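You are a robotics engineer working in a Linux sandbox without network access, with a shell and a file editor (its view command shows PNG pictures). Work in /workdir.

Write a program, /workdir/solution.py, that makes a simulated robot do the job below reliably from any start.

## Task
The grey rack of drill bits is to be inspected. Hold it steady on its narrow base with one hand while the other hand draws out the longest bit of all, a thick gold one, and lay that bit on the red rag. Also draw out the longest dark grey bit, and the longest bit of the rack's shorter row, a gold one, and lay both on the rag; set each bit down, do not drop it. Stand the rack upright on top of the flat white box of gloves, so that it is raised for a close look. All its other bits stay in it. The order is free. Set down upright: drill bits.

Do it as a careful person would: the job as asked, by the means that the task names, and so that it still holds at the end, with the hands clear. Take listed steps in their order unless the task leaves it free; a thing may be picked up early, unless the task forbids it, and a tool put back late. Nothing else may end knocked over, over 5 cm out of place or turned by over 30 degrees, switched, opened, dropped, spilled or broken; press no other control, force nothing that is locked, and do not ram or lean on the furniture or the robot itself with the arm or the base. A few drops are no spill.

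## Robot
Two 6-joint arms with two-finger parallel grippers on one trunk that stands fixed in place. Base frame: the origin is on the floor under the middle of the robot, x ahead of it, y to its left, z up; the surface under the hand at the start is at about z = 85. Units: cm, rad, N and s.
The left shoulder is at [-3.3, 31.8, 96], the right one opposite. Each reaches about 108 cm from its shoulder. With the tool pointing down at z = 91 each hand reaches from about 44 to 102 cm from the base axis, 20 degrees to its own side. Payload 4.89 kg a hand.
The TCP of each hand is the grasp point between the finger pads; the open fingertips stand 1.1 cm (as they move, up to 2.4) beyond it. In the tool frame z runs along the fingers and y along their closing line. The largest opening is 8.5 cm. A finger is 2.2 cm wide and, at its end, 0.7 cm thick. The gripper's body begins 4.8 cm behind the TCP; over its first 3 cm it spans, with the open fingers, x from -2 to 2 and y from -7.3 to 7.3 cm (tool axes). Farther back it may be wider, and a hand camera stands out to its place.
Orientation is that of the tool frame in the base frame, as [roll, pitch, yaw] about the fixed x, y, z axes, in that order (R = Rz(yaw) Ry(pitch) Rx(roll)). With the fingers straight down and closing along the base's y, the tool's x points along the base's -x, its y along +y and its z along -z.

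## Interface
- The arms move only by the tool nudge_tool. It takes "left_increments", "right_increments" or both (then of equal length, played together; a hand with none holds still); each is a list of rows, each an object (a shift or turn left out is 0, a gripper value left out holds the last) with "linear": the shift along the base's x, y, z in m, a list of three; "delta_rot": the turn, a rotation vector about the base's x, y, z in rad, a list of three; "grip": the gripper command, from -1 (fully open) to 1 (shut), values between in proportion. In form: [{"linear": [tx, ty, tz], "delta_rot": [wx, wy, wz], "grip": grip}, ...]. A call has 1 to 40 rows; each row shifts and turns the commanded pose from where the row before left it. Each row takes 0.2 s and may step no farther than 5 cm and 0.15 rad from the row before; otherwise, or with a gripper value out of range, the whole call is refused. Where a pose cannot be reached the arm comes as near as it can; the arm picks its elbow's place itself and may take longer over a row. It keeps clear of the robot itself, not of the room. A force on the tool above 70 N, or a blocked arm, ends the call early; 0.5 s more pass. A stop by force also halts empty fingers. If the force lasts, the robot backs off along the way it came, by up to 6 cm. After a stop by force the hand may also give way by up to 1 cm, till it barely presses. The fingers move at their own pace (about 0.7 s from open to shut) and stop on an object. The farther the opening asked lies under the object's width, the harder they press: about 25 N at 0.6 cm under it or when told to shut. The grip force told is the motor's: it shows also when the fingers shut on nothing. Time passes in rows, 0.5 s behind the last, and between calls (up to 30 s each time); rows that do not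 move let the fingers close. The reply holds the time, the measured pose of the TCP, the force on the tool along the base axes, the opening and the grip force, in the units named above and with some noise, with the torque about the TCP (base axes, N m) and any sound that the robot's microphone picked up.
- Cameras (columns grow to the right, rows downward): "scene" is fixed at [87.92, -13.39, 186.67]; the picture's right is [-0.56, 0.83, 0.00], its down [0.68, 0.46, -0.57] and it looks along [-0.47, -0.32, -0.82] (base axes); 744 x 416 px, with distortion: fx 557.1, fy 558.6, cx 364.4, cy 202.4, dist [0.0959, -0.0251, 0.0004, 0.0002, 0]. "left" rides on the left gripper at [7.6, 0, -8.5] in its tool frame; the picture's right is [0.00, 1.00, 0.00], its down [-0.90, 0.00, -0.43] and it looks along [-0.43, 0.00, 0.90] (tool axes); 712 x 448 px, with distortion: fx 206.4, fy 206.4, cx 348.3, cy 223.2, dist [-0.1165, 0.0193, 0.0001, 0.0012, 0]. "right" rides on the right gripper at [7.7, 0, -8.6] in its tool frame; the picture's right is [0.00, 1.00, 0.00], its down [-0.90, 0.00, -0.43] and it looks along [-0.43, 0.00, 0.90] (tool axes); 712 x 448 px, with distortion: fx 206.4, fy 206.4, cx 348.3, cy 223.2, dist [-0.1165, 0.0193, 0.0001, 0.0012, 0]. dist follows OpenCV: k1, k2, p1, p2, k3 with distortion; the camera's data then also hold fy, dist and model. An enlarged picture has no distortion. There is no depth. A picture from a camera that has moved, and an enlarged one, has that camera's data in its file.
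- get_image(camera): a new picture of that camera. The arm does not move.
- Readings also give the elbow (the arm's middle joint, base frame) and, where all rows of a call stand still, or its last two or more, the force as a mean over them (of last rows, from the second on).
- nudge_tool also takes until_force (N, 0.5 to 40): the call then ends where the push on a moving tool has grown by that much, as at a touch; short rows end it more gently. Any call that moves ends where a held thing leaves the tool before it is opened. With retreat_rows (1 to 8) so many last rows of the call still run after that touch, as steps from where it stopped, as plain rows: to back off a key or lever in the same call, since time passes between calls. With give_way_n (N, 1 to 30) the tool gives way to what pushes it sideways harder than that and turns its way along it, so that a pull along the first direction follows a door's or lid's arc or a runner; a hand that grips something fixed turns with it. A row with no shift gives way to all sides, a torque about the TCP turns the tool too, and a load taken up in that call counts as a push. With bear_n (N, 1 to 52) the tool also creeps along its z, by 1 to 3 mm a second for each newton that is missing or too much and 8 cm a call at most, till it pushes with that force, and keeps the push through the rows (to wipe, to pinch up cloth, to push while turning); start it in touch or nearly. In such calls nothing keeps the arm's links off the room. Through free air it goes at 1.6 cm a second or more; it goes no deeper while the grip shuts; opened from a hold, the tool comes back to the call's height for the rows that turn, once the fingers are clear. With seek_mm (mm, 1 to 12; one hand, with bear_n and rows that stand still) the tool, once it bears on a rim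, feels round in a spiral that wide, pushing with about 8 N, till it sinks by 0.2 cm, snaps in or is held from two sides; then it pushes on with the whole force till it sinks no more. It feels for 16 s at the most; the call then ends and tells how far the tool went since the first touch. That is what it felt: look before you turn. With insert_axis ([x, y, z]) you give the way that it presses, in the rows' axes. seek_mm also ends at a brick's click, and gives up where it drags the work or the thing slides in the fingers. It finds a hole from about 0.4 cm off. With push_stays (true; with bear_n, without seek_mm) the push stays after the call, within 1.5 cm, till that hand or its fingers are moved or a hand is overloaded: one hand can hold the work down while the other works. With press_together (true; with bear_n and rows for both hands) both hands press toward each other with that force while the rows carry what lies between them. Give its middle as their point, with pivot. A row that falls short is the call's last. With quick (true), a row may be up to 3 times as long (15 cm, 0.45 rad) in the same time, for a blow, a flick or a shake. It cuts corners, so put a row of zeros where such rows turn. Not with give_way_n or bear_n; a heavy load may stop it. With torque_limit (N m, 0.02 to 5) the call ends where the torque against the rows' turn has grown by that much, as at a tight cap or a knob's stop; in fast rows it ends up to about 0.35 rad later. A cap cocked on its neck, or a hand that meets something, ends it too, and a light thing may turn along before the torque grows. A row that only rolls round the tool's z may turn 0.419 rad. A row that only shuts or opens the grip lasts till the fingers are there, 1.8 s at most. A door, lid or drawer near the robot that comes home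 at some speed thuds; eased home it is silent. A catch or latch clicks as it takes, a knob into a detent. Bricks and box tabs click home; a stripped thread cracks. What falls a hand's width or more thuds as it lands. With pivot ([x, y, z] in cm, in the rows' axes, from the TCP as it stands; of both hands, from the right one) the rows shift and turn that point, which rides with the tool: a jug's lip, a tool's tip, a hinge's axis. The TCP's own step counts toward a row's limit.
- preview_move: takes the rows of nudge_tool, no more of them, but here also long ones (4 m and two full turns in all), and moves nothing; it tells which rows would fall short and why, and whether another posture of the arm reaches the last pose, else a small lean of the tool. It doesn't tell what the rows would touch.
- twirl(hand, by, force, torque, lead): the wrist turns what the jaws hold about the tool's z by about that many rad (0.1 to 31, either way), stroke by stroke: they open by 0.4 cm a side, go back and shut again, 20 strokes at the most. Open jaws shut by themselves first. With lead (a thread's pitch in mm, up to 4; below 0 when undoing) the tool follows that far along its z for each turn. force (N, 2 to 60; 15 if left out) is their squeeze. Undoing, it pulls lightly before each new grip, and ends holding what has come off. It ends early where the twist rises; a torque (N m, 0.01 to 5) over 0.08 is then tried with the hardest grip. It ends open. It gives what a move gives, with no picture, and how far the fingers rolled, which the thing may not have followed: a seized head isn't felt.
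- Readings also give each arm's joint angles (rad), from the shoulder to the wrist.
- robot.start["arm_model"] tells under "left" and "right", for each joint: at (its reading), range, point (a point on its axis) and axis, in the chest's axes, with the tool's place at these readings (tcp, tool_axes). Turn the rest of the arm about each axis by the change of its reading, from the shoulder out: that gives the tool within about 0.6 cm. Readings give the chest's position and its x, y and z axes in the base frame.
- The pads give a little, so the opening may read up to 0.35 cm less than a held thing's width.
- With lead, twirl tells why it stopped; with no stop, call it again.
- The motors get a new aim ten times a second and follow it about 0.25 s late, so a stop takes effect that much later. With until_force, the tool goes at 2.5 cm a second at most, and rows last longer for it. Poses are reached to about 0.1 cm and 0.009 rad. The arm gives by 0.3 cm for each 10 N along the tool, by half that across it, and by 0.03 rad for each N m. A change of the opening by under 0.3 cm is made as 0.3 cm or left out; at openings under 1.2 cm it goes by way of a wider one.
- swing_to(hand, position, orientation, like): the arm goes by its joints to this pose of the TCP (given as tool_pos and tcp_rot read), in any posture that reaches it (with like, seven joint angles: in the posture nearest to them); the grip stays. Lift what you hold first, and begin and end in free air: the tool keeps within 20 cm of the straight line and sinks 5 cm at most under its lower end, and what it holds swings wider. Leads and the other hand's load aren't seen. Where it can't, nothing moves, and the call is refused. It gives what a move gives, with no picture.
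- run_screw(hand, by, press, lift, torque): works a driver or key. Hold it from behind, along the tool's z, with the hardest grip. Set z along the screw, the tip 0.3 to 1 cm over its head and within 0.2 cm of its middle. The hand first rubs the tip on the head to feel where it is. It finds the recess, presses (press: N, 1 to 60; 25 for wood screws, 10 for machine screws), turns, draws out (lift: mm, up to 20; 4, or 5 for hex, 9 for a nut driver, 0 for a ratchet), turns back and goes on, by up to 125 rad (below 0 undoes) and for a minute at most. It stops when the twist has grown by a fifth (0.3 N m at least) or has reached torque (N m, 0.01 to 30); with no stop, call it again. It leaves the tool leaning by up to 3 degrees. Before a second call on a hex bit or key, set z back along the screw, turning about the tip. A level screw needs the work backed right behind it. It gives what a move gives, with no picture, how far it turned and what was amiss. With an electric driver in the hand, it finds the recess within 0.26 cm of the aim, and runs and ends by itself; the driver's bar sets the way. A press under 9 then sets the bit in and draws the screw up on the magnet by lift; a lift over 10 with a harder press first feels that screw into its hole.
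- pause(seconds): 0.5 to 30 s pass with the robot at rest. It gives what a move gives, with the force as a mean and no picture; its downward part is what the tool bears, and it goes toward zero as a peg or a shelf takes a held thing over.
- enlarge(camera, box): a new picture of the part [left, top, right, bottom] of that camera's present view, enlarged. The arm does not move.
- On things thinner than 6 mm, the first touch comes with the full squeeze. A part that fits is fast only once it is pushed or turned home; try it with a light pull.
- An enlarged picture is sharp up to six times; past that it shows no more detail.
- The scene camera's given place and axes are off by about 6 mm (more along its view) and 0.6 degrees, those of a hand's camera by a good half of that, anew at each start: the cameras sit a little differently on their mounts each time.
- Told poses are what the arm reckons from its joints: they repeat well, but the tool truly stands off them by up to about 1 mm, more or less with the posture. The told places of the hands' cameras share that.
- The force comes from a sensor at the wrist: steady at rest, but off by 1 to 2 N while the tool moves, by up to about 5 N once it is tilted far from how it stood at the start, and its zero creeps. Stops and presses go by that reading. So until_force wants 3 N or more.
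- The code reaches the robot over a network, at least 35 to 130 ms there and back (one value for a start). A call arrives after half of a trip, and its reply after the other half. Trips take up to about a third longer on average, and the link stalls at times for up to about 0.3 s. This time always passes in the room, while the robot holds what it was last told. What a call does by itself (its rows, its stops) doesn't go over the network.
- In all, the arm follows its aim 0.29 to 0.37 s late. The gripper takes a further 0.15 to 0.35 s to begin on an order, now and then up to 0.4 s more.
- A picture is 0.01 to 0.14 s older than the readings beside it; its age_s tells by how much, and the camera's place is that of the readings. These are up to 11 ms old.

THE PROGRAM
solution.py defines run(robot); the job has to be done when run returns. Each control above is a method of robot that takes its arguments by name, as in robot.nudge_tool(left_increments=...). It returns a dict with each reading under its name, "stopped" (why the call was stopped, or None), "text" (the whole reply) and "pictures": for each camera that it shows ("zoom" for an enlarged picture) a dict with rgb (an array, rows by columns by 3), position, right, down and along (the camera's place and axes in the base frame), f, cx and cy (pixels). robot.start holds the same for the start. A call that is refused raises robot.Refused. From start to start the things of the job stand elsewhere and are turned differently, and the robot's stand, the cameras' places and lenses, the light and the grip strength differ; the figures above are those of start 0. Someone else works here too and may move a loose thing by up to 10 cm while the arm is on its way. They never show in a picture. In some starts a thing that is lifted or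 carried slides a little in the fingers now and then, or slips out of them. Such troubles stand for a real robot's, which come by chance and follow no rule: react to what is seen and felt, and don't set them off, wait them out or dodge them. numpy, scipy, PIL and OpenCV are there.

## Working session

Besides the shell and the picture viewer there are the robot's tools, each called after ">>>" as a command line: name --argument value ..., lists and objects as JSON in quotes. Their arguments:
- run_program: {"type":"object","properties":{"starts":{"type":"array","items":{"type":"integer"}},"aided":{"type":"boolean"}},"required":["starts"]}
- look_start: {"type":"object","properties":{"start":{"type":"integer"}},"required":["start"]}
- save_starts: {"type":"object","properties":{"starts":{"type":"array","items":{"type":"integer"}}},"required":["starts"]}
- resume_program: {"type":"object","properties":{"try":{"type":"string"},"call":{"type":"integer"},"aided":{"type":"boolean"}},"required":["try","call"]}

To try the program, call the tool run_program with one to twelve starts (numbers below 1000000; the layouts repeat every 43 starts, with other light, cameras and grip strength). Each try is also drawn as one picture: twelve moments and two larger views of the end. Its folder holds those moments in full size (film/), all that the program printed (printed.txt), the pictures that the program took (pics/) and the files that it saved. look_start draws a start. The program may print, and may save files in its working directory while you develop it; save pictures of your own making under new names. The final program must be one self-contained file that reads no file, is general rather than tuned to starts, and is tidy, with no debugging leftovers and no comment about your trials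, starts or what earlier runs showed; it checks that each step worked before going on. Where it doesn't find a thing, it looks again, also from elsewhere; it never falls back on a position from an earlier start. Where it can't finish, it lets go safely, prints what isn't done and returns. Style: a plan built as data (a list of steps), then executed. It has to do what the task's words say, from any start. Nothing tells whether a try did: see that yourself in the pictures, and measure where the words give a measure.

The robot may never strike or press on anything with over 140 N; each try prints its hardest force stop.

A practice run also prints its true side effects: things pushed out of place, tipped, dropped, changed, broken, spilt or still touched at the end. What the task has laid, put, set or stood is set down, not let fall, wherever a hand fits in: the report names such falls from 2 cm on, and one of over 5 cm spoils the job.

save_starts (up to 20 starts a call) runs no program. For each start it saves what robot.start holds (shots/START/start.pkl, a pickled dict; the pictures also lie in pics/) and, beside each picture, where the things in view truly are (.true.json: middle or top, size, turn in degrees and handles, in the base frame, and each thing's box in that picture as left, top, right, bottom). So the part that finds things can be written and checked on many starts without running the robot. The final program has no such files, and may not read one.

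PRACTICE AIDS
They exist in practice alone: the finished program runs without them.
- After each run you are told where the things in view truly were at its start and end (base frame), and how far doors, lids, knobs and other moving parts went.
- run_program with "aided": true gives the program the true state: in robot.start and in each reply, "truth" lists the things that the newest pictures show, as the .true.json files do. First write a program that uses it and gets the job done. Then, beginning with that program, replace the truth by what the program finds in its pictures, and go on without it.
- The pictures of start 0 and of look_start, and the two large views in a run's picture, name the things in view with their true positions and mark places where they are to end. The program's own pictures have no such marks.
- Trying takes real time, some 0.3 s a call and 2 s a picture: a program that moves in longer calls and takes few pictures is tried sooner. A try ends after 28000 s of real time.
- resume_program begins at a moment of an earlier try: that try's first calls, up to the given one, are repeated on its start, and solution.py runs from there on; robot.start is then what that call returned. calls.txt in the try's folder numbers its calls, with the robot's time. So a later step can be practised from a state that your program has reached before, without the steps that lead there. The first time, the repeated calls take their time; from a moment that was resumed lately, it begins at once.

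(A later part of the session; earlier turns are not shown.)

```bash
cd /workdir && for s in 11 12 13 14 15 16 17 18 19 20; do echo "== $s"; grep -E "CONF|watch" runs/012_start$s/log.txt | awk '{$1=""; print}' | sed -e 's/ mount.*//' | tr -s ' ' | tr '\n' ';' | cut -c1-1100; echo; done; cat dev/common.py | head -60
```

```text
== 11
 CONF inspect_rack [-0.11 -0.23 0.02] sup [0.8 0.91 0.59]; CONF lift_rack [-0.22 0.03 0.03] sup [0.8 0.91 0.57 0.85]; CONF stand_rack [-0.17 0.12 -0.2 ] sup [0.9]; CONF hold_base [-0.13 0.13 0.02] sup [0.91 0.81]; CONF inspect_rack [ 0.07 -0.02 -0.11] sup [0.75]; CONF draw [-0.04 -0.03 0.02] sup [0.76 0.75]; CONF draw [-0.03 -0.07 0.01] sup [0.76 0.76 0.71]; CONF draw [-0.03 -0.08 -0.12] sup [0.74 0.75 0.72 0.69]; CONF lift_rack [-0.12 0.06 -0.23] sup [0.91]; watch 0.21 [0.91] [ 47.37 -92.83 77.75]; CONF stand_rack [-0.17 0.06 0.1 ] sup [0.68];

== 12
 CONF inspect_rack [-0.1 -0.38 -0.21] sup [0.78 0.86 0.59]; CONF lift_rack [ 0.06 -0.12 -0.15] sup [0.77 0.78 0.6 0.88]; CONF stand_rack [ 0.01 -0.16 -0.18] sup [0.93]; CONF hold_base [ 0.07 -0.15 0.12] sup [0.95 0.85]; CONF inspect_rack [-0.28 -0.11 0.31] sup [0.78]; CONF draw [-0.17 -0.07 0.32] sup [0.78 0.72]; CONF draw [-0.16 -0.09 0.24] sup [0.77 0.73 0.72]; CONF draw [-0.15 -0.12 0.44] sup [0.78 0.74 0.72 0.63]; CONF lift_rack [ 0.06 -0.15 0.19] sup [0.93]; watch 0.36 [0.64] [ 43.69 -69.38 160.87]; CONF stand_rack [-0.11 -0.08 -0.01] sup [0.81];

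== 13
 CONF inspect_rack [-0.17 -0.63 0.18] sup [0.79 0.66 0.46]; CONF lift_rack [-0.14 0.1 0.1 ] sup [0.79 0.69 0.62 0.8 ]; CONF stand_rack [-0.22 -0.1 -0.24] sup [0.9]; CONF hold_base [-0.22 -0.06 0.08] sup [0.87 0.73]; CONF inspect_rack [-0.08 -0.09 -0.02] sup [0.79]; CONF draw [-0.01 -0.08 0.05] sup [0.78 0.71]; CONF draw [-0.03 -0.08 -0.01] sup [0.79 0.71 0.68]; CONF draw [-0. -0.1 -0.1] sup [0.79 0.71 0.68 0.65]; CONF lift_rack [-0.18 -0.09 -0.02] sup [0.89]; watch 0.1 [0.91] [ 44.5 -76.64 8.05]; CONF stand_rack [-0.21 0.12 -0.18] sup [0.77];

== 14
 CONF inspect_rack [ 0.02 0.31 -0.39] sup [0.74 0.77 0.42]; CONF inspect_rack [-0.04 0.33 -0.31] sup [0.7 0.77 0.42]; CONF lift_rack [-0.11 0.02 -0.18] sup [0.7 0.76 0.6 0.76]; CONF stand_rack [ 0.01 -0. 0.14] sup [0.86]; CONF hold_base [0.03 0.02 0.21] sup [0.86 0.73]; CONF inspect_rack [-0.18 -0.03 0.06] sup [0.71]; CONF draw [-0.09 -0.05 -0.01] sup [0.71 0.65]; CONF draw [-0.07 -0.06 0.01] sup [0.71 0.64 0.68]; CONF draw [-0.04 -0.02 -0.49] sup [0.73 0.69 0.66 0.53]; CONF lift_rack [ 0.01 -0.02 -0.46] sup [0.89]; watch 0.28 [0.64] [ 49.39 -64.03 90.09]; CONF stand_rack [ 0.03 0.03 -0.47] sup [0.75];

== 15
 CONF inspect_rack [ 0.02 0.16 -0.36] sup [0.45 0.74 0.73]; CONF lift_rack [-0. 0.17 -0.24] sup [0.45 0.75 0.74 0.8 ]; CONF stand_rack [-0.05 0.02 -0.17] sup [0.92]; CONF hold_base [-0.06 0.04 -0.02] sup [0.95 0.78]; CONF inspect_rack [-0.14 -0.02 -0.23] sup [0.71]; CONF draw [ 0.08 -0.06 -0.22] sup [0.7 0.71]; CONF draw [ 0.09 -0.04 -0.18] sup [0.7 0.71 0.69]; CONF draw [ 0.1 -0.06 -0.03] sup [0.71 0.71 0.67 0.6 ]; CONF lift_rack [-0.1 -0.01 0.12] sup [0.89]; watch 0.31 [0.72] [ 38.1 -88.46 109.1 ]; CONF stand_rack [-0.11 0.05 -0.01] sup [0.7];

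== 16
 CONF inspect_rack [ 0.1 0.25 -0.17] sup [0.76 0.95 0.6 ]; CONF lift_rack [ 0.08 -0.1 -0.1 ] sup [0.72 0.88 0.52 0.84]; CONF stand_rack [-0.05 -0.09 -0.26] sup [0.92]; CONF hold_base [ 0. -0.05 0.1 ] sup [0.91 0.8 ]; CONF inspect_rack [-0.06 -0.06 0.12] sup [0.75]; CONF draw [ 0.05 -0.1 -0.05] sup [0.74 0.58]; CONF draw [ 0.04 -0.1 0.04] sup [0.75 0.69 0.69]; CONF draw [ 0.04 -0.12 0.05] sup [0.75 0.68 0.73 0.59]; CONF lift_rack [-0.05 -0.07 0.29] sup [0.91]; watch 0.45 [0.8] [ 49.07 -85.75 83.5 ]; CONF stand_rack [-0.03 0.02 -0.22] sup [0.74];

== 17
 CONF inspect_rack [ 0.09 0.08 -0.01] sup [0.76 0.76 0.57]; CONF lift_rack [0.05 0.06 0.01] sup [0.76 0.8 0.59 0.81]; CONF stand_rack [-0.12 -0.03 0.14] sup [0.94]; CONF hold_base [-0.13 -0.03 0.03] sup [0.92 0.85]; CONF inspect_rack [-0.15 -0. -0.05] sup [0.79]; CONF draw [-0.04 -0.04 -0.18] sup [0.78 0.74]; CONF draw [-0.08 -0.05 -0.08] sup [0.78 0.73 0.72]; CONF draw [-0.11 -0.03 -0.05] sup [0.79 0.73 0.74 0.66]; CONF lift_rack [-0.1 -0.05 -0.05] sup [0.92]; watch 0.34 [0.91] [ 50.75 -85.77 6.61]; CONF stand_rack [-0.07 0.12 0.03] sup [0.81];

== 18
 CONF inspect_rack [-0.14 0.16 0.67] sup [0.71 0.76 0.65]; CONF lift_rack [0.04 0.06 0.12] sup [0.72 0.74 0.64 0.87]; CONF stand_rack [0.05 0.02 0.14] sup [0.89]; CONF hold_base [0.05 0.04 0.18] sup [0.9 0.79]; CONF inspect_rack [-0.17 -0.06 0.05] sup [0.74]; CONF draw [-0.14 -0.06 0.1 ] sup [0.75 0.63]; CONF draw [-0.11 -0.06 0.06] sup [0.75 0.66 0.66]; CONF draw [-0.06 -0.02 -0.3 ] sup [0.74 0.68 0.65 0.53]; CONF lift_rack [ 0.09 0.02 -0.12] sup [0.91]; watch 0.38 [0.91] [ 43.53 -80.99 54.41]; CONF stand_rack [-0.03 0.08 0.09] sup [0.66];

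== 19
 CONF inspect_rack [-0.12 0.1 -0.35] sup [0.7 0.91 0.71]; CONF lift_rack [-0.09 0.11 -0.29] sup [0.7 0.89 0.7 0.83]; CONF stand_rack [0. 0.03 0.16] sup [0.92]; CONF hold_base [-0.01 0.01 0.2 ] sup [0.92 0.88]; CONF inspect_rack [-0.09 -0.06 0.01] sup [0.76]; CONF draw [-0.03 -0.07 0.07] sup [0.77 0.75]; CONF draw [-0.05 -0.05 -0.08] sup [0.77 0.76 0.67]; CONF draw [-0.04 -0.06 -0.09] sup [0.77 0.77 0.67 0.59]; CONF lift_rack [ 0.01 -0.01 0.14] sup [0.88]; watch 0.12 [0.91] [ 43.24 -73.63 171.72]; CONF stand_rack [-0.16 0.07 0.08] sup [0.81];

== 20
 CONF inspect_rack [-0.05 0.02 -0.13] sup [0.73 0.78 0.69]; CONF lift_rack [-0.02 0.05 -0.15] sup [0.74 0.78 0.69 0.9 ]; CONF stand_rack [-0.03 0.05 0.16] sup [0.89]; CONF hold_base [-0.02 0.08 0.12] sup [0.88 0.81]; CONF inspect_rack [ 0.3 -0.04 0.36] sup [0.75]; CONF draw [ 0.02 -0.05 0.48] sup [0.75 0.61]; CONF draw [ 0.01 -0.05 0.37] sup [0.76 0.61 0.58]; CONF draw [ 0.02 -0.06 0.23] sup [0.76 0.63 0.59 0.62]; CONF lift_rack [-0.03 0.02 -0.24] sup [0.87]; watch 0.33 [0.76] [ 48.83 -69.9 103.38]; CONF stand_rack [-0.05 0.05 0.2 ] sup [0.73];

import pickle, json, glob, os, numpy as np, cv2
def load(s):
    d=pickle.load(open(f'/workdir/shots/{s}/start.pkl','rb'))
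    T={}
    for c in ('scene','left','right'):
        for t in json.load(open(f'/workdir/shots/{s}/pics/000_{c}.true.json'))['things']:
            T.setdefault(t['name'],t)
    return d,T
def starts():
    return sorted(int(os.path.basename(p)) for p in glob.glob('/workdir/shots/*'))
def proj(c,P):
    d=np.asarray(P,float)-c['position'];z=d@c['along'];x=d@c['right']/z;y=d@c['down']/z
    if 'dist' in c:
        k1,k2,p1,p2,k3=c['dist'];r=x*x+y*y;g=1+k1*r+k2*r*r+k3*r**3
        x,y=x*g+2*p1*x*y+p2*(r+2*x*x),y*g+p1*(r+2*y*y)+2*p2*x*y
    return c['cx']+c['f']*x,c['cy']+c.get('fy',c['f'])*y
def run_shots(run):
    """the hand pictures of a run, with what was logged beside them"""
    D=sorted(glob.glob(f'/workdir/runs/{run}*'))[0]; log=json.load(open(D+'/log.json')); out=[]
    files=[f for f in sorted(glob.glob(D+'/pics/*.png')) if not os.path.basename(f).startswith('000')]
    i=0
    for e in log:
        while i<len(files):
            c=json.load(open(files[i][:-3]+'json')); i+=1
            if np.abs(np.array(c['position'])-e['pos']).max()<0.011:
                c={k:np.array(v) if isinstance(v,list) else v for k,v in c.items()}
                c['rgb']=cv2.imread(files[i-1])[...,::-1].copy(); out.append(dict(e,pic=c,file=files[i-1])); break
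    return out
def montage(ims,cols,path,size=None,gamma=0.75):
    size=size or ims[0].shape[1::-1]
    ims=[cv2.resize((255*(i/255.)**gamma).astype('u1'),size,interpolation=cv2.INTER_AREA) for i in ims]
    ims+=[0*ims[0]]*(-len(ims)%cols)
    cv2.imwrite(path,np.vstack([np.hstack(ims[i:i+cols]) for i in range(0,len(ims),cols)])[...,::-1])
```

>>> run_program --starts '[21,22,23,24,25,26,27,28,29,30,31,32]' --aided true

```text
start 21: the program ran to its end; ended at 241 s after 108 calls; force stops 0; side effects: none; picture: runs/013_start21/film.png
truly, at the start (base frame, cm): drill index middle [38.3, -56.3, 93.2], turned 170.0 degrees; 10 mm drill bit middle [43.3, -56.7, 95.7], turned -106.0 degrees; shop rag middle [43.3, -24.2, 85.1], its own corners [[34.4, -16.0, 85.1], [35.0, -32.7, 85.2], [51.7, -32.2, 85.1], [51.1, -15.5, 85.2]], 100% lying open; 9.5 mm drill bit middle [41.9, -56.4, 95.5], turned -69.0 degrees; 6.8 mm drill bit middle [43.8, -54.5, 93.6], turned 170.0 degrees; box of nitrile gloves middle [43.2, -86.4, 88.3], turned -137.0 degrees; 7 mm drill bit middle [33.1, -54.9, 94.4], turned -170.0 degrees; 7.2 mm drill bit middle [34.2, -55.1, 94.5], turned 153.0 degrees; 7.5 mm drill bit middle [35.4, -55.3, 94.6], turned 116.0 degrees; 8 mm drill bit middle [36.6, -55.5, 94.8], turned 79.0 degrees; 8.5 mm drill bit middle [37.9, -55.7, 95.1], turned 42.0 degrees; 8.7 mm drill bit middle [39.2, -56.0, 95.1], turned 5.0 degrees; corroded battery plug middle [65.7, -15.0, 88.7], turned 63.0 degrees; 9 mm drill bit middle [40.5, -56.2, 95.3], turned -32.0 degrees; 4 mm drill bit middle [33.1, -52.7, 92.4], turned -143.0 degrees; 4.2 mm drill bit middle [34.0, -52.8, 92.5], turned -180.0 degrees
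truly, at the end (base frame, cm): drill index middle [42.9, -86.3, 99.8], turned -137.0 degrees; 10 mm drill bit middle [43.4, -24.4, 85.6], turned 137.0 degrees; shop rag middle [43.3, -24.2, 85.1], its own corners [[34.4, -16.0, 85.1], [35.0, -32.7, 85.2], [51.7, -32.2, 85.1], [51.1, -15.5, 85.2]], 100% lying open; 9.5 mm drill bit middle [45.8, -26.7, 85.5], turned 136.0 degrees; 6.8 mm drill bit middle [40.9, -21.9, 85.4], turned -44.0 degrees; box of nitrile gloves middle [43.2, -86.4, 88.3], turned -137.0 degrees; 6.4 mm drill bit middle [43.3, -82.3, 100.1], turned -63.0 degrees; 9 mm drill bit middle [44.2, -84.4, 101.9], turned 21.0 degrees; 6 mm drill bit middle [42.5, -83.0, 99.9], turned -26.0 degrees; 8.7 mm drill bit middle [43.2, -85.3, 101.7], turned 58.0 degrees; 5.8 mm drill bit middle [41.7, -83.7, 99.8], turned 11.0 degrees; 5.5 mm drill bit middle [41.0, -84.4, 99.7], turned 48.0 degrees; 8.5 mm drill bit middle [42.3, -86.2, 101.7], turned 95.0 degrees; 5.2 mm drill bit middle [40.3, -85.1, 99.5], turned 85.0 degrees; 8 mm drill bit middle [41.3, -87.1, 101.4], turned 132.0 degrees; 5 mm drill bit middle [39.6, -85.8, 99.4], turned 122.0 degrees
truly, parts that move: right stick yoke turns from -28 (shut) to 28 (open) degrees: 0.4 at the start, 0.4 to 0.4 on the way, 0.4 at the end; tester button slides from 0 (shut) to 3 (open) mm: -0 at the start, -0 to -0 on the way, -0 at the end; receiver switch slides from 0 (shut) to 10 (open) mm: 0 at the start, 0 to 0 on the way, 0 at the end
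Done.

start 22: the program ran to its end; ended at 226 s after 108 calls; force stops 0; side effects: none; picture: runs/013_start22/film.png
truly, at the start (base frame, cm): drill index middle [45.6, -43.6, 93.2], turned -117.0 degrees; 10 mm drill bit middle [47.4, -38.9, 95.7], turned -33.0 degrees; shop rag middle [48.3, -14.2, 85.1], its own corners [[39.4, -6.0, 85.1], [40.0, -22.7, 85.2], [56.7, -22.2, 85.1], [56.1, -5.5, 85.2]], 100% lying open; 9.5 mm drill bit middle [46.7, -40.1, 95.5], turned 4.0 degrees; 6.8 mm drill bit middle [45.5, -37.7, 93.6], turned -117.0 degrees; box of nitrile gloves middle [46.2, -82.5, 88.3], turned -56.0 degrees; 7 mm drill bit middle [42.7, -48.1, 94.4], turned -97.0 degrees; 7.2 mm drill bit middle [43.3, -47.1, 94.5], turned -134.0 degrees; 7.5 mm drill bit middle [43.8, -46.0, 94.6], turned -171.0 degrees; 8 mm drill bit middle [44.4, -44.9, 94.8], turned 152.0 degrees; 4 mm drill bit middle [40.6, -47.5, 92.4], turned -70.0 degrees; 8.5 mm drill bit middle [44.9, -43.8, 95.1], turned 115.0 degrees; 4.2 mm drill bit middle [41.0, -46.7, 92.5], turned -107.0 degrees; 4.5 mm drill bit middle [41.4, -45.9, 92.6], turned -144.0 degrees; 4.8 mm drill bit middle [41.8, -45.1, 92.8], turned 179.0 degrees; 8.7 mm drill bit middle [45.5, -42.6, 95.1], turned 78.0 degrees
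truly, at the end (base frame, cm): drill index middle [46.0, -82.7, 99.8], turned -57.0 degrees; 10 mm drill bit middle [48.6, -14.4, 85.6], turned 137.0 degrees; shop rag middle [48.3, -14.2, 85.1], its own corners [[39.4, -6.0, 85.1], [40.0, -22.7, 85.2], [56.7, -22.2, 85.1], [56.1, -5.5, 85.2]], 100% lying open; 9.5 mm drill bit middle [50.9, -16.9, 85.5], turned 136.0 degrees; 6.8 mm drill bit middle [46.0, -11.9, 85.4], turned -44.0 degrees; box of nitrile gloves middle [46.2, -82.5, 88.3], turned -56.0 degrees; 9 mm drill bit middle [44.4, -81.1, 101.9], turned 101.0 degrees; 8.7 mm drill bit middle [45.2, -82.2, 101.7], turned 138.0 degrees; 6.4 mm drill bit middle [42.2, -81.6, 100.1], turned 17.0 degrees; 8.5 mm drill bit middle [45.9, -83.3, 101.7], turned 175.0 degrees; 6 mm drill bit middle [42.7, -82.5, 99.9], turned 54.0 degrees; 8 mm drill bit middle [46.6, -84.4, 101.4], turned -148.0 degrees; 5.8 mm drill bit middle [43.3, -83.4, 99.8], turned 91.0 degrees; 5.5 mm drill bit middle [43.8, -84.2, 99.7], turned 128.0 degrees; 7.5 mm drill bit middle [47.2, -85.4, 101.2], turned -111.0 degrees; 5.2 mm drill bit middle [44.4, -85.1, 99.5], turned 165.0 degrees
truly, parts that move: tester button slides from 0 (shut) to 3 (open) mm: -0 at the start, -0 to -0 on the way, -0 at the end; receiver switch slides from 0 (shut) to 10 (open) mm: 0 at the start, 0 to 0 on the way, 0 at the end; servo arm turns from -50 (shut) to 50 (open) degrees: -0 at the start, -0 to -0 on the way, -0 at the end
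Done.

start 23: the program ran to its end; ended at 189 s after 90 calls; force stops 0; side effects: none; picture: runs/013_start23/film.png
truly, at the start (base frame, cm): drill index middle [49.3, -55.8, 93.2], turned -80.0 degrees; 10 mm drill bit middle [47.9, -50.9, 95.7], turned 4.0 degrees; shop rag middle [48.3, -24.2, 85.1], its own corners [[39.4, -16.0, 85.1], [40.0, -32.7, 85.2], [56.7, -32.2, 85.1], [56.1, -15.5, 85.2]], 100% lying open; 9.5 mm drill bit middle [48.2, -52.3, 95.5], turned 41.0 degrees; 6.8 mm drill bit middle [45.7, -51.1, 93.6], turned -80.0 degrees; box of nitrile gloves middle [41.3, -93.5, 88.3], turned -81.0 degrees; 9 mm drill bit middle [48.4, -53.7, 95.3], turned 78.0 degrees; 8.7 mm drill bit middle [48.7, -55.0, 95.1], turned 115.0 degrees; 6.4 mm drill bit middle [46.1, -53.3, 93.5], turned -6.0 degrees; 8.5 mm drill bit middle [48.9, -56.3, 95.1], turned 152.0 degrees; 6 mm drill bit middle [46.3, -54.3, 93.3], turned 31.0 degrees; 8 mm drill bit middle [49.1, -57.6, 94.8], turned -171.0 degrees; 5.8 mm drill bit middle [46.5, -55.4, 93.2], turned 68.0 degrees; 5.5 mm drill bit middle [46.7, -56.4, 93.1], turned 105.0 degrees; 7.5 mm drill bit middle [49.3, -58.8, 94.6], turned -134.0 degrees; 5.2 mm drill bit middle [46.8, -57.3, 92.9], turned 142.0 degrees
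truly, at the end (base frame, cm): drill index middle [41.1, -93.7, 99.8], turned -81.0 degrees; 10 mm drill bit middle [47.9, -25.1, 85.6], turned 138.0 degrees; shop rag middle [48.3, -24.2, 85.1], its own corners [[39.4, -16.0, 85.1], [40.0, -32.7, 85.2], [56.7, -32.2, 85.1], [56.1, -15.5, 85.2]], 100% lying open; 9.5 mm drill bit middle [50.4, -27.1, 85.5], turned 137.0 degrees; 6.8 mm drill bit middle [45.3, -22.4, 85.4], turned -44.0 degrees; box of nitrile gloves middle [41.3, -93.5, 88.3], turned -81.0 degrees; 9 mm drill bit middle [40.3, -91.6, 101.9], turned 77.0 degrees; insulating tape middle [67.0, 33.0, 85.9], turned -90.0 degrees; 6.4 mm drill bit middle [38.0, -91.2, 100.1], turned -7.0 degrees; 8.7 mm drill bit middle [40.5, -92.9, 101.7], turned 114.0 degrees; cover screw middle [63.7, -66.3, 85.4], turned 3.0 degrees; 6 mm drill bit middle [38.2, -92.2, 99.9], turned 30.0 degrees; cover screw middle [64.9, -66.2, 85.4], turned 3.0 degrees
truly, parts that move: receiver switch slides from 0 (shut) to 10 (open) mm: 0 at the start, 0 to 0 on the way, 0 at the end
Done.

start 24: the program ran to its end; ended at 237 s after 108 calls; force stops 0; side effects: none; picture: runs/013_start24/film.png
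truly, at the start (base frame, cm): drill index middle [43.3, -40.8, 93.2], turned 83.0 degrees; 10 mm drill bit middle [43.2, -45.9, 95.7], turned 167.0 degrees; shop rag middle [48.3, -14.2, 85.1], its own corners [[39.4, -6.0, 85.1], [40.0, -22.7, 85.2], [56.7, -22.2, 85.1], [56.1, -5.5, 85.2]], 100% lying open; 9.5 mm drill bit middle [43.4, -44.4, 95.5], turned -156.0 degrees; 6.8 mm drill bit middle [45.4, -46.3, 93.6], turned 83.0 degrees; box of nitrile gloves middle [47.1, -79.2, 88.3], turned -126.0 degrees; 9 mm drill bit middle [43.5, -43.0, 95.3], turned -119.0 degrees; 6.4 mm drill bit middle [45.6, -44.1, 93.5], turned 157.0 degrees; 8.7 mm drill bit middle [43.7, -41.7, 95.1], turned -82.0 degrees; 6 mm drill bit middle [45.8, -43.0, 93.3], turned -166.0 degrees; 8.5 mm drill bit middle [43.8, -40.4, 95.1], turned -45.0 degrees; 5.8 mm drill bit middle [45.9, -42.0, 93.2], turned -129.0 degrees; corroded battery plug middle [70.7, -5.0, 88.7], turned 63.0 degrees; 8 mm drill bit middle [44.0, -39.1, 94.8], turned -8.0 degrees; 5.5 mm drill bit middle [46.0, -41.0, 93.1], turned -92.0 degrees; 5.2 mm drill bit middle [46.1, -40.0, 92.9], turned -55.0 degrees
truly, at the end (base frame, cm): drill index middle [46.8, -79.2, 99.8], turned -126.0 degrees; 10 mm drill bit middle [48.4, -14.6, 85.6], turned 137.0 degrees; shop rag middle [48.3, -14.2, 85.1], its own corners [[39.4, -6.0, 85.1], [40.0, -22.7, 85.2], [56.7, -22.2, 85.1], [56.1, -5.5, 85.2]], 100% lying open; 9.5 mm drill bit middle [50.7, -16.9, 85.5], turned 137.0 degrees; 6.8 mm drill bit middle [45.8, -12.0, 85.4], turned -44.0 degrees; box of nitrile gloves middle [47.1, -79.2, 88.3], turned -126.0 degrees; 6.4 mm drill bit middle [46.4, -75.2, 100.1], turned -52.0 degrees; 9 mm drill bit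 middle [47.8, -77.1, 101.9], turned 32.0 degrees; 6 mm drill bit middle [45.8, -76.0, 99.9], turned -15.0 degrees; 8.7 mm drill bit middle [47.0, -78.2, 101.7], turned 69.0 degrees; 5.8 mm drill bit middle [45.2, -76.9, 99.8], turned 22.0 degrees; 8.5 mm drill bit middle [46.2, -79.3, 101.7], turned 106.0 degrees; 5.5 mm drill bit middle [44.6, -77.7, 99.7], turned 59.0 degrees; 8 mm drill bit middle [45.4, -80.3, 101.4], turned 143.0 degrees; 5.2 mm drill bit middle [44.0, -78.5, 99.5], turned 96.0 degrees; 5 mm drill bit middle [43.4, -79.3, 99.4], turned 133.0 degrees
truly, parts that move: receiver switch slides from 0 (shut) to 10 (open) mm: 0 at the start, 0 to 0 on the way, 0 at the end; tester button slides from 0 (shut) to 3 (open) mm: -0 at the start, -0 to -0 on the way, -0 at the end; servo arm turns from -50 (shut) to 50 (open) degrees: -0 at the start, -0 to -0 on the way, -0 at the end
Done.

start 25: the program ran to its end; ended at 228 s after 112 calls; force stops 0; side effects: none; picture: runs/013_start25/film.png
truly, at the start (base frame, cm): drill index middle [54.0, -38.1, 93.2], turned -70.0 degrees; 10 mm drill bit middle [51.8, -33.5, 95.7], turned 14.0 degrees; shop rag middle [48.3, -19.2, 85.1], its own corners [[39.4, -11.0, 85.1], [40.0, -27.7, 85.2], [56.7, -27.2, 85.1], [56.1, -10.5, 85.2]], 100% lying open; 9.5 mm drill bit middle [52.3, -34.8, 95.5], turned 51.0 degrees; 6.8 mm drill bit middle [49.7, -34.1, 93.6], turned -70.0 degrees; box of nitrile gloves middle [45.2, -64.4, 88.3], turned 53.0 degrees; 7 mm drill bit middle [55.3, -43.2, 94.4], turned -50.0 degrees; 7.2 mm drill bit middle [54.9, -42.1, 94.5], turned -87.0 degrees; 7.5 mm drill bit middle [54.5, -41.0, 94.6], turned -124.0 degrees; 4 mm drill bit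 middle [53.4, -44.3, 92.4], turned -23.0 degrees; 4.2 mm drill bit middle [53.1, -43.5, 92.5], turned -60.0 degrees; 8 mm drill bit middle [54.1, -39.8, 94.8], turned -161.0 degrees; 4.5 mm drill bit middle [52.8, -42.7, 92.6], turned -97.0 degrees; 4.8 mm drill bit middle [52.5, -41.8, 92.8], turned -134.0 degrees; 8.5 mm drill bit middle [53.7, -38.6, 95.1], turned 162.0 degrees; 5 mm drill bit middle [52.1, -40.9, 92.8], turned -171.0 degrees
truly, at the end (base frame, cm): drill index middle [45.1, -64.3, 99.8], turned -127.0 degrees; 10 mm drill bit middle [47.8, -19.6, 85.6], turned 137.0 degrees; shop rag middle [48.3, -19.2, 85.1], its own corners [[39.4, -11.0, 85.1], [40.0, -27.7, 85.2], [56.7, -27.2, 85.1], [56.1, -10.5, 85.2]], 100% lying open; 9.5 mm drill bit middle [50.2, -21.8, 85.5], turned 136.0 degrees; 6.8 mm drill bit middle [45.2, -17.2, 85.4], turned -44.0 degrees; box of nitrile gloves middle [45.2, -64.4, 88.3], turned 53.0 degrees; 9 mm drill bit middle [46.1, -62.2, 101.8], turned 31.0 degrees; 8.7 mm drill bit middle [45.3, -63.3, 101.7], turned 68.0 degrees; 8.5 mm drill bit middle [44.5, -64.3, 101.6], turned 105.0 degrees; 6.4 mm drill bit middle [44.8, -60.3, 100.0], turned -53.0 degrees; 8 mm drill bit middle [43.7, -65.3, 101.4], turned 142.0 degrees; 6 mm drill bit middle [44.2, -61.1, 99.8], turned -16.0 degrees; 5.8 mm drill bit middle [43.5, -61.9, 99.8], turned 21.0 degrees; 7.5 mm drill bit middle [43.0, -66.3, 101.2], turned 179.0 degrees; 5.5 mm drill bit middle [42.9, -62.7, 99.6], turned 58.0 degrees; 5.2 mm drill bit middle [42.3, -63.5, 99.5], turned 95.0 degrees
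Done.

start 26: the program ran to its end; ended at 225 s after 108 calls; force stops 0; side effects: none; picture: runs/013_start26/film.png
truly, at the start (base frame, cm): drill index middle [47.6, -51.3, 93.2], turned -147.0 degrees; 10 mm drill bit middle [51.6, -48.2, 95.7], turned -63.0 degrees; shop rag middle [53.3, -19.2, 85.1], its own corners [[44.4, -11.0, 85.1], [45.0, -27.7, 85.2], [61.7, -27.2, 85.1], [61.1, -10.5, 85.2]], 100% lying open; 9.5 mm drill bit middle [50.4, -49.0, 95.5], turned -26.0 degrees; 6.8 mm drill bit middle [50.5, -46.3, 93.6], turned -147.0 degrees; box of nitrile gloves middle [57.5, -86.6, 88.3], turned -120.0 degrees; 8.5 mm drill bit middle [47.0, -51.2, 95.1], turned 85.0 degrees; 8 mm drill bit middle [45.9, -51.9, 94.8], turned 122.0 degrees; 7.5 mm drill bit middle [44.9, -52.6, 94.6], turned 159.0 degrees; 7.2 mm drill bit middle [43.8, -53.2, 94.5], turned -164.0 degrees; 8.7 mm drill bit middle [48.1, -50.5, 95.1], turned 48.0 degrees; 7 mm drill bit middle [42.9, -53.8, 94.4], turned -127.0 degrees; 9 mm drill bit middle [49.2, -49.7, 95.3], turned 11.0 degrees; 5 mm drill bit middle [44.4, -50.2, 92.8], turned 112.0 degrees; 4.8 mm drill bit middle [43.6, -50.7, 92.8], turned 149.0 degrees; 5.2 mm drill bit middle [45.2, -49.7, 92.9], turned 75.0 degrees
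truly, at the end (base frame, cm): drill index middle [57.3, -86.6, 99.8], turned -121.0 degrees; 10 mm drill bit middle [53.3, -19.4, 85.6], turned 137.0 degrees; shop rag middle [53.3, -19.2, 85.1], its own corners [[44.4, -11.0, 85.1], [45.0, -27.7, 85.2], [61.8, -27.2, 85.1], [61.1, -10.5, 85.2]], 100% lying open; 9.5 mm drill bit middle [55.8, -21.7, 85.5], turned 136.0 degrees; 6.8 mm drill bit middle [50.8, -16.9, 85.4], turned -44.0 degrees; box of nitrile gloves middle [57.5, -86.6, 88.3], turned -120.0 degrees; 6.4 mm drill bit middle [56.5, -82.7, 100.1], turned -47.0 degrees; 6 mm drill bit middle [55.9, -83.6, 99.9], turned -10.0 degrees; 9 mm drill bit middle [58.0, -84.5, 101.9], turned 37.0 degrees; 5.8 mm drill bit middle [55.4, -84.5, 99.8], turned 27.0 degrees; 8.7 mm drill bit middle [57.3, -85.6, 101.7], turned 74.0 degrees; 5.5 mm drill bit middle [54.9, -85.4, 99.7], turned 64.0 degrees; 8.5 mm drill bit middle [56.6, -86.8, 101.7], turned 111.0 degrees; 5.2 mm drill bit middle [54.4, -86.2, 99.5], turned 101.0 degrees; 5 mm drill bit middle [53.9, -87.0, 99.4], turned 138.0 degrees; 8 mm drill bit middle [56.0, -87.9, 101.4], turned 148.0 degrees
truly, parts that move: receiver switch slides from 0 (shut) to 10 (open) mm: 0 at the start, 0 to 0 on the way, 0 at the end; tester button slides from 0 (shut) to 3 (open) mm: -0 at the start, -0 to -0 on the way, -0 at the end; servo arm turns from -50 (shut) to 50 (open) degrees: -0 at the start, -0 to -0 on the way, -0 at the end
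Done.

start 27: the program ran to its end; ended at 220 s after 108 calls; force stops 0; side effects: none; picture: runs/013_start27/film.png
truly, at the start (base frame, cm): drill index middle [43.3, -45.3, 93.2], turned -59.0 degrees; 10 mm drill bit middle [40.3, -41.3, 95.7], turned 25.0 degrees; shop rag middle [43.3, -14.2, 85.1], its own corners [[34.4, -6.0, 85.1], [35.0, -22.7, 85.2], [51.7, -22.2, 85.1], [51.1, -5.5, 85.2]], 100% lying open; 9.5 mm drill bit middle [41.1, -42.5, 95.5], turned 62.0 degrees; 6.8 mm drill bit middle [38.3, -42.3, 93.6], turned -59.0 degrees; box of nitrile gloves middle [42.4, -73.1, 88.3], turned -48.0 degrees; 9 mm drill bit middle [41.8, -43.7, 95.3], turned 99.0 degrees; 8.7 mm drill bit middle [42.5, -44.8, 95.1], turned 136.0 degrees; 8.5 mm drill bit middle [43.2, -45.9, 95.1], turned 173.0 degrees; 8 mm drill bit middle [43.8, -47.0, 94.8], turned -150.0 degrees; 7.5 mm drill bit middle [44.5, -48.1, 94.6], turned -113.0 degrees; 7.2 mm drill bit middle [45.1, -49.1, 94.5], turned -76.0 degrees; 6.4 mm drill bit middle [39.5, -44.2, 93.5], turned 15.0 degrees; 6 mm drill bit middle [40.1, -45.1, 93.3], turned 52.0 degrees; 5.8 mm drill bit middle [40.6, -46.0, 93.2], turned 89.0 degrees; 7 mm drill bit middle [45.7, -50.1, 94.4], turned -39.0 degrees
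truly, at the end (base frame, cm): drill index middle [42.3, -73.2, 99.8], turned -48.0 degrees; 10 mm drill bit middle [43.3, -14.5, 85.6], turned 138.0 degrees; shop rag middle [43.3, -14.2, 85.1], its own corners [[34.4, -6.0, 85.1], [35.0, -22.7, 85.2], [51.8, -22.2, 85.1], [51.1, -5.5, 85.2]], 100% lying open; 9.5 mm drill bit middle [45.7, -16.9, 85.5], turned 136.0 degrees; 6.8 mm drill bit middle [40.7, -12.2, 85.4], turned -44.0 degrees; box of nitrile gloves middle [42.4, -73.1, 88.3], turned -48.0 degrees; 9 mm drill bit middle [40.4, -71.8, 101.9], turned 110.0 degrees; 8.7 mm drill bit middle [41.3, -72.9, 101.7], turned 147.0 degrees; 8.5 mm drill bit middle [42.2, -73.8, 101.7], turned -176.0 degrees; 8 mm drill bit middle [43.1, -74.8, 101.4], turned -139.0 degrees; 6.4 mm drill bit middle [38.3, -72.7, 100.1], turned 26.0 degrees; 7.5 mm drill bit middle [43.9, -75.7, 101.2], turned -103.0 degrees; 6 mm drill bit middle [39.0, -73.5, 99.9], turned 63.0 degrees; 5.8 mm drill bit middle [39.7, -74.3, 99.8], turned 100.0 degrees; 7.2 mm drill bit middle [44.7, -76.6, 101.1], turned -66.0 degrees; 5.5 mm drill bit middle [40.3, -75.1, 99.7], turned 137.0 degrees
Done.

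start 28: the program ran to its end; ended at 217 s after 109 calls; force stops 0; side effects: none; picture: runs/013_start28/film.png
truly, at the start (base frame, cm): drill index middle [56.5, -45.7, 93.2], turned -90.0 degrees; 10 mm drill bit middle [56.0, -40.7, 95.7], turned -7.0 degrees; shop rag middle [48.3, -24.2, 85.1], its own corners [[39.4, -16.0, 85.1], [40.0, -32.7, 85.2], [56.7, -32.2, 85.1], [56.1, -15.5, 85.2]], 100% lying open; 9.5 mm drill bit middle [56.0, -42.1, 95.5], turned 31.0 degrees; 6.8 mm drill bit middle [53.8, -40.5, 93.6], turned -90.0 degrees; box of nitrile gloves middle [49.6, -71.9, 88.3], turned 178.0 degrees; 8.5 mm drill bit middle [56.0, -46.1, 95.1], turned 142.0 degrees; 8.7 mm drill bit middle [56.0, -44.8, 95.1], turned 105.0 degrees; 8 mm drill bit middle [56.0, -47.4, 94.8], turned 178.0 degrees; 9 mm drill bit middle [56.0, -43.5, 95.3], turned 68.0 degrees; 7.5 mm drill bit middle [56.0, -48.7, 94.6], turned -144.0 degrees; 7.2 mm drill bit middle [56.0, -49.9, 94.5], turned -108.0 degrees; 5.8 mm drill bit middle [53.8, -44.8, 93.2], turned 58.0 degrees; 5.5 mm drill bit middle [53.8, -45.8, 93.1], turned 95.0 degrees; 7 mm drill bit middle [56.0, -51.0, 94.4], turned -70.0 degrees; 5.2 mm drill bit middle [53.8, -46.8, 92.9], turned 131.0 degrees
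truly, at the end (base frame, cm): drill index middle [49.5, -71.9, 99.8], turned -2.0 degrees; 10 mm drill bit middle [48.4, -24.7, 85.6], turned 138.0 degrees; shop rag middle [48.3, -24.2, 85.1], its own corners [[39.4, -16.0, 85.1], [40.0, -32.7, 85.2], [56.7, -32.2, 85.1], [56.1, -15.5, 85.2]], 100% lying open; 9.5 mm drill bit middle [50.8, -27.0, 85.5], turned 137.0 degrees; 6.8 mm drill bit middle [46.1, -22.3, 85.4], turned 136.0 degrees; box of nitrile gloves middle [49.6, -71.9, 88.3], turned 178.0 degrees; 9 mm drill bit middle [47.3, -72.3, 101.8], turned 156.0 degrees; 8.7 mm drill bit middle [48.7, -72.4, 101.7], turned -167.0 degrees; 8.5 mm drill bit middle [50.0, -72.4, 101.6], turned -130.0 degrees; 8 mm drill bit middle [51.3, -72.4, 101.4], turned -93.0 degrees; 7.5 mm drill bit middle [52.5, -72.5, 101.2], turned -56.0 degrees; 7.2 mm drill bit middle [53.7, -72.5, 101.0], turned -19.0 degrees; 7 mm drill bit middle [54.9, -72.5, 101.0], turned 20.0 degrees; 6.4 mm drill bit middle [46.5, -74.5, 100.0], turned 72.0 degrees; 6 mm drill bit middle [47.5, -74.5, 99.8], turned 109.0 degrees; 5.8 mm drill bit middle [48.6, -74.6, 99.7], turned 146.0 degrees
Done.

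start 29: the program ran to its end; ended at 232 s after 108 calls; force stops 0; side effects: none; picture: runs/013_start29/film.png
truly, at the start (base frame, cm): drill index middle [56.7, -39.4, 93.2], turned -174.0 degrees; 10 mm drill bit middle [61.7, -38.4, 95.7], turned -90.0 degrees; shop rag middle [48.3, -19.2, 85.1], its own corners [[39.4, -11.0, 85.1], [40.0, -27.7, 85.2], [56.7, -27.2, 85.1], [56.1, -10.5, 85.2]], 100% lying open; 9.5 mm drill bit middle [60.2, -38.5, 95.5], turned -53.0 degrees; 6.8 mm drill bit middle [61.6, -36.2, 93.6], turned -174.0 degrees; box of nitrile gloves middle [44.2, -68.1, 88.3], turned -38.0 degrees; 7 mm drill bit middle [51.4, -39.5, 94.4], turned -154.0 degrees; 7.2 mm drill bit middle [52.5, -39.3, 94.5], turned 169.0 degrees; 7.5 mm drill bit middle [53.7, -39.2, 94.6], turned 132.0 degrees; 8 mm drill bit middle [54.9, -39.1, 94.8], turned 95.0 degrees; 8.5 mm drill bit middle [56.2, -39.0, 95.1], turned 58.0 degrees; 8.7 mm drill bit middle [57.5, -38.8, 95.1], turned 21.0 degrees; 9 mm drill bit middle [58.9, -38.7, 95.3], turned -16.0 degrees; 4 mm drill bit middle [50.8, -37.3, 92.4], turned -127.0 degrees; 4.2 mm drill bit middle [51.6, -37.2, 92.5], turned -164.0 degrees; 4.5 mm drill bit middle [52.5, -37.1, 92.6], turned 159.0 degrees
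truly, at the end (base frame, cm): drill index middle [44.0, -68.4, 99.8], turned -38.0 degrees; 10 mm drill bit middle [48.3, -19.9, 85.6], turned 138.0 degrees; shop rag middle [48.3, -19.2, 85.1], its own corners [[39.4, -11.0, 85.1], [40.0, -27.7, 85.2], [56.7, -27.2, 85.1], [56.1, -10.5, 85.2]], 100% lying open; 9.5 mm drill bit middle [50.8, -22.3, 85.5], turned 136.0 degrees; 6.8 mm drill bit middle [46.0, -17.5, 85.4], turned 136.0 degrees; box of nitrile gloves middle [44.2, -68.1, 88.3], turned -38.0 degrees; 9 mm drill bit middle [41.9, -67.4, 101.9], turned 120.0 degrees; 8.7 mm drill bit middle [43.0, -68.2, 101.7], turned 157.0 degrees; 8.5 mm drill bit middle [44.0, -69.0, 101.7], turned -166.0 degrees; 8 mm drill bit middle [45.1, -69.8, 101.4], turned -129.0 degrees; 7.5 mm drill bit middle [46.0, -70.6, 101.2], turned -92.0 degrees; 6.4 mm drill bit middle [40.0, -68.7, 100.1], turned 36.0 degrees; 7.2 mm drill bit middle [47.0, -71.3, 101.1], turned -55.0 degrees; 6 mm drill bit middle [40.8, -69.3, 99.9], turned 73.0 degrees; 5.8 mm drill bit middle [41.6, -70.0, 99.8], turned 110.0 degrees; 7 mm drill bit middle [47.9, -72.0, 101.0], turned -18.0 degrees
Done.

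start 30: the program ran to its end; ended at 234 s after 108 calls; force stops 0; side effects: none; picture: runs/013_start30/film.png
truly, at the start (base frame, cm): drill index middle [44.6, -44.8, 93.2], turned 24.0 degrees; 10 mm drill bit middle [40.2, -47.4, 95.7], turned 108.0 degrees; shop rag middle [43.3, -24.2, 85.1], its own corners [[34.4, -16.0, 85.1], [35.0, -32.7, 85.2], [51.7, -32.2, 85.1], [51.1, -15.5, 85.2]], 100% lying open; 9.5 mm drill bit middle [41.5, -46.8, 95.5], turned 145.0 degrees; 6.8 mm drill bit middle [41.0, -49.4, 93.6], turned 24.0 degrees; box of nitrile gloves middle [39.9, -94.6, 88.3], turned -47.0 degrees; 9 mm drill bit middle [42.8, -46.2, 95.3], turned -178.0 degrees; 8.7 mm drill bit middle [44.0, -45.6, 95.1], turned -141.0 degrees; 8.5 mm drill bit middle [45.2, -45.1, 95.1], turned -104.0 degrees; 6.4 mm drill bit middle [43.0, -48.5, 93.5], turned 98.0 degrees; 6 mm drill bit middle [44.0, -48.1, 93.3], turned 135.0 degrees; 8 mm drill bit middle [46.4, -44.6, 94.8], turned -67.0 degrees; 5.8 mm drill bit middle [44.9, -47.6, 93.2], turned 172.0 degrees; 5.5 mm drill bit middle [45.8, -47.2, 93.1], turned -151.0 degrees; 7.5 mm drill bit middle [47.5, -44.1, 94.6], turned -30.0 degrees; 5.2 mm drill bit middle [46.7, -46.8, 92.9], turned -114.0 degrees
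truly, at the end (base frame, cm): drill index middle [39.8, -94.6, 99.8], turned -47.0 degrees; 10 mm drill bit middle [43.7, -24.3, 85.6], turned 137.0 degrees; shop rag middle [43.3, -24.2, 85.1], its own corners [[34.4, -15.9, 85.1], [35.0, -32.7, 85.2], [51.7, -32.3, 85.1], [51.2, -15.6, 85.2]], 100% lying open; 9.5 mm drill bit middle [46.1, -26.8, 85.5], turned 137.0 degrees; 6.8 mm drill bit middle [41.2, -21.9, 85.4], turned -43.0 degrees; box of nitrile gloves middle [39.9, -94.6, 88.3], turned -47.0 degrees; insulating tape middle [62.0, 33.0, 85.9], turned -90.0 degrees; cover screw middle [58.7, -66.3, 85.4], turned 3.0 degrees; pliers middle [63.2, 45.3, 85.8], turned 10.0 degrees; cover screw middle [59.9, -66.2, 85.4], turned 3.0 degrees; cover screw middle [61.1, -66.2, 85.4], turned 3.0 degrees; cover screw middle [62.3, -66.1, 85.4], turned 3.0 degrees; new battery lead middle [64.8, -61.8, 85.4]; spares tray middle [64.0, -63.5, 85.7], turned -87.0 degrees; 9 mm drill bit middle [37.9, -93.2, 101.9], turned 111.0 degrees; new battery plug middle [67.6, -60.2, 85.6], turned -90.0 degrees
truly, parts that move: receiver switch slides from 0 (shut) to 10 (open) mm: 0 at the start, 0 to 0 on the way, 0 at the end; tester button slides from 0 (shut) to 3 (open) mm: -0 at the start, -0 to -0 on the way, -0 at the end
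Done.

start 31: the program ran to its end; ended at 228 s after 108 calls; force stops 0; side effects: none; picture: runs/013_start31/film.png
truly, at the start (base frame, cm): drill index middle [41.3, -52.4, 93.2], turned -172.0 degrees; 10 mm drill bit middle [46.3, -51.2, 95.7], turned -88.0 degrees; shop rag middle [48.3, -19.2, 85.1], its own corners [[39.4, -11.0, 85.1], [40.0, -27.7, 85.2], [56.7, -27.2, 85.1], [56.1, -10.5, 85.2]], 100% lying open; 9.5 mm drill bit middle [44.8, -51.4, 95.5], turned -51.0 degrees; 6.8 mm drill bit middle [46.1, -49.0, 93.6], turned -172.0 degrees; box of nitrile gloves middle [49.9, -87.1, 88.3], turned 62.0 degrees; 7 mm drill bit middle [36.0, -52.6, 94.4], turned -152.0 degrees; 7.2 mm drill bit middle [37.1, -52.5, 94.5], turned 171.0 degrees; 7.5 mm drill bit middle [38.3, -52.3, 94.6], turned 134.0 degrees; 8 mm drill bit middle [39.5, -52.1, 94.8], turned 97.0 degrees; 8.5 mm drill bit middle [40.8, -52.0, 95.1], turned 60.0 degrees; 8.7 mm drill bit middle [42.1, -51.8, 95.1], turned 23.0 degrees; 9 mm drill bit middle [43.5, -51.6, 95.3], turned -14.0 degrees; 4 mm drill bit middle [35.3, -50.5, 92.4], turned -125.0 degrees; 4.2 mm drill bit middle [36.2, -50.4, 92.5], turned -162.0 degrees; 4.5 mm drill bit middle [37.1, -50.3, 92.6], turned 161.0 degrees
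truly, at the end (base frame, cm): drill index middle [49.8, -87.3, 99.8], turned -118.0 degrees; 10 mm drill bit middle [48.5, -19.5, 85.6], turned 137.0 degrees; shop rag middle [48.3, -19.2, 85.1], its own corners [[39.4, -11.0, 85.1], [40.0, -27.7, 85.2], [56.7, -27.2, 85.1], [56.1, -10.5, 85.2]], 100% lying open; 9.5 mm drill bit middle [50.7, -21.8, 85.5], turned 136.0 degrees; 6.8 mm drill bit middle [45.9, -17.0, 85.4], turned -45.0 degrees; box of nitrile gloves middle [49.9, -87.1, 88.3], turned 62.0 degrees; 6.4 mm drill bit middle [48.8, -83.4, 100.0], turned -44.0 degrees; 9 mm drill bit middle [50.4, -85.1, 101.8], turned 40.0 degrees; 6 mm drill bit middle [48.3, -84.3, 99.8], turned -7.0 degrees; 8.7 mm drill bit middle [49.8, -86.3, 101.7], turned 77.0 degrees; 5.8 mm drill bit middle [47.9, -85.3, 99.7], turned 30.0 degrees; 5.5 mm drill bit middle [47.4, -86.2, 99.6], turned 67.0 degrees; 8.5 mm drill bit middle [49.2, -87.5, 101.6], turned 114.0 degrees; 5.2 mm drill bit middle [46.9, -87.0, 99.5], turned 104.0 degrees; 8 mm drill bit middle [48.6, -88.6, 101.4], turned 151.0 degrees; 5 mm drill bit middle [46.5, -87.9, 99.4], turned 141.0 degrees
truly, parts that move: receiver switch slides from 0 (shut) to 10 (open) mm: 0 at the start, 0 to 0 on the way, 0 at the end; tester button slides from 0 (shut) to 3 (open) mm: -0 at the start, -0 to -0 on the way, -0 at the end; servo arm turns from -50 (shut) to 50 (open) degrees: -0 at the start, -0 to -0 on the way, -0 at the end
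Done.

start 32: the program ran to its end; ended at 103 s after 49 calls; force stops 0; side effects: none; picture: runs/013_start32/film.png
truly, at the start (base frame, cm): drill index middle [41.2, -43.4, 93.2], turned -44.0 degrees; 10 mm drill bit middle [37.2, -40.2, 95.7], turned 40.0 degrees; shop rag middle [48.3, -14.2, 85.1], its own corners [[39.4, -6.0, 85.1], [40.0, -22.7, 85.2], [56.7, -22.2, 85.1], [56.1, -5.5, 85.2]], 100% lying open; 9.5 mm drill bit middle [38.3, -41.2, 95.5], turned 77.0 degrees; 6.8 mm drill bit middle [35.6, -41.7, 93.6], turned -44.0 degrees; box of nitrile gloves middle [48.0, -81.1, 88.3], turned -154.0 degrees; 8.5 mm drill bit middle [41.2, -44.0, 95.1], turned -172.0 degrees; 8 mm drill bit middle [42.1, -44.9, 94.8], turned -135.0 degrees; 7.5 mm drill bit middle [43.0, -45.8, 94.6], turned -98.0 degrees; 7.2 mm drill bit middle [43.9, -46.6, 94.5], turned -61.0 degrees; 8.7 mm drill bit middle [40.3, -43.1, 95.1], turned 151.0 degrees; 7 mm drill bit middle [44.8, -47.4, 94.4], turned -24.0 degrees; 9 mm drill bit middle [39.3, -42.2, 95.3], turned 114.0 degrees; 5 mm drill bit middle [40.9, -46.7, 92.8], turned -145.0 degrees; 5.2 mm drill bit middle [40.2, -46.1, 92.9], turned 178.0 degrees; 5.5 mm drill bit middle [39.5, -45.4, 93.1], turned 141.0 degrees
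truly, at the end (base frame, cm): drill index middle [41.2, -43.4, 93.2], turned -44.0 degrees; 10 mm drill bit middle [37.2, -40.2, 95.7], turned 40.0 degrees; shop rag middle [48.3, -14.2, 85.1], its own corners [[39.4, -6.0, 85.1], [40.0, -22.7, 85.2], [56.7, -22.2, 85.1], [56.1, -5.5, 85.2]], 100% lying open; 9.5 mm drill bit middle [38.3, -41.2, 95.5], turned 77.0 degrees; 6.8 mm drill bit middle [35.6, -41.7, 93.6], turned -44.0 degrees; box of nitrile gloves middle [48.0, -81.1, 88.3], turned -154.0 degrees; 7 mm drill bit middle [44.8, -47.4, 94.4], turned -24.0 degrees; 7.2 mm drill bit middle [43.9, -46.6, 94.5], turned -61.0 degrees; 7.5 mm drill bit middle [43.0, -45.8, 94.6], turned -98.0 degrees; 8 mm drill bit middle [42.1, -44.9, 94.8], turned -135.0 degrees; 8.5 mm drill bit middle [41.2, -44.0, 95.1], turned -172.0 degrees; 8.7 mm drill bit middle [40.3, -43.1, 95.1], turned 151.0 degrees; 9 mm drill bit middle [39.3, -42.2, 95.3], turned 114.0 degrees; 5.8 mm drill bit middle [38.7, -44.7, 93.2], turned 104.0 degrees; 6 mm drill bit middle [38.0, -44.0, 93.3], turned 67.0 degrees; 6.4 mm drill bit middle [37.2, -43.2, 93.5], turned 30.0 degrees
Trouble with 'bring the rack within reach of both hands': the rack is not where it was
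Trouble with 'bring the rack within reach of both hands': the rack is not where it was
Trouble with 'bring the rack within reach of both hands': the glove box is not to be seen
Trouble with 'bring the rack within reach of both hands': the rack is not where it was
Not done: bring the rack within reach of both hands; hold the rack by its base; lay the longest bit on the rag; lay the longest dark grey bit on the rag; lay the longest bit of the short row on the rag; check the bits on the rag; stand the rack on the glove box
```

```bash
cd /workdir/dev && cat t_see.py | head -70; cat r
```

```text
from common import *
import sys,time
exec(open('p1_head.py').read()+open('p2_see.py').read())
np.set_printoptions(precision=2,suppress=True,linewidth=170)
BITXY={'10':(-5.036,-.495),'9.5':(-3.6,-.495),'9':(-2.211,-.495),'8.7':(-.864,-.495),'8.5':(.443,-.495),'8':(1.729,-.495),'7.5':(2.969,-.495),'7.2':(4.164,-.495),'7':(5.322,-.495),'6.8':(-5.198,-2.7),'6.4':(-2.987,-2.7),'6':(-1.917,-2.7),'5.8':(-.869,-2.7),'5.5':(.125,-2.7),'5.2':(1.123,-2.7),'5':(2.073,-2.7),'4.8':(3.038,-2.7),'4.5':(3.944,-2.7),'4.2':(4.841,-2.7),'4':(5.695,-2.7)}
def true_rack(things):
    T={t['name']:t for t in things}
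    if 'drill index' not in T:return None
    r=T['drill index'];A=[(0,0)];B=[r['centre'][:2]];r0=Thing(*r['centre'][:2],r['foot_top_z'][0],r['yaw'],RACK_SIZE)
    for n,t in T.items():
        if 'bit' in n and np.hypot(*(r0.local(t['centre'])[:2]-BITXY[n.split()[0]]))<.3 and t['tilt']<2:A.append(BITXY[n.split()[0]]);B.append(t['centre'][:2])
    A=np.c_[A,np.zeros(len(A))]
    f=least_squares(lambda v:np.r_[(Thing(v[0],v[1],0,v[2],0).world(A)[:,:2]-B).ravel()/.03,(v[2]-r['yaw'])/.3],[r0.x,r0.y,r0.yaw])
    return Thing(f.x[0],f.x[1],r0.z,f.x[2],RACK_SIZE)
def mk(e,M):return Shot(e['pic'],e['hand'],np.array(e['tool']),np.array(e['axes']),e['opening'],M)
def start_shot(d,h,M):return Shot(d['pictures'][h],h,np.array(d[h+'_tool_pos']),Rotation.from_euler('xyz',d[h+'_tcp_rot']).as_matrix(),d[h+'_grip_width'],M)
def overlay(shot,shape,thing,k=1,im=None,col=(255,0,255)):
    if im is None:
        im=cv2.resize(shot.picture['rgb'],None,fx=k,fy=k,interpolation=cv2.INTER_CUBIC);m=cv2.resize(shot.free,im.shape[1::-1])
        im[m<.5]=im[m<.5]//2+np.array([0,0,50],'u1')
    for p in shot.pixels(thing.world(shape.points[shape.visible(thing.local(shot.origin))])):
        if np.abs(p).max()<3000:cv2.circle(im,tuple(((p+.5)*k-.5).round().astype(int).tolist()),1,col,-1)
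    return im
def truths(T):
    b=T['box of nitrile gloves'];r=T['shop rag']
    return true_rack(list(T.values())),Thing(*b['centre'][:2],85,b['yaw'],BOX_SIZE),Thing(*r['centre'][:2],85,r.get('yaw',0),RAG_SIZE)
def err(a,b,period=360):return np.r_[b.local(a.foot)[:2],wrap(a.yaw-b.yaw,period)]
#!/bin/bash
cd /workdir/dev; cat > /workdir/dev/_tmp$$.py; python3 _tmp$$.py "$@"; rm -f _tmp$$.py
```

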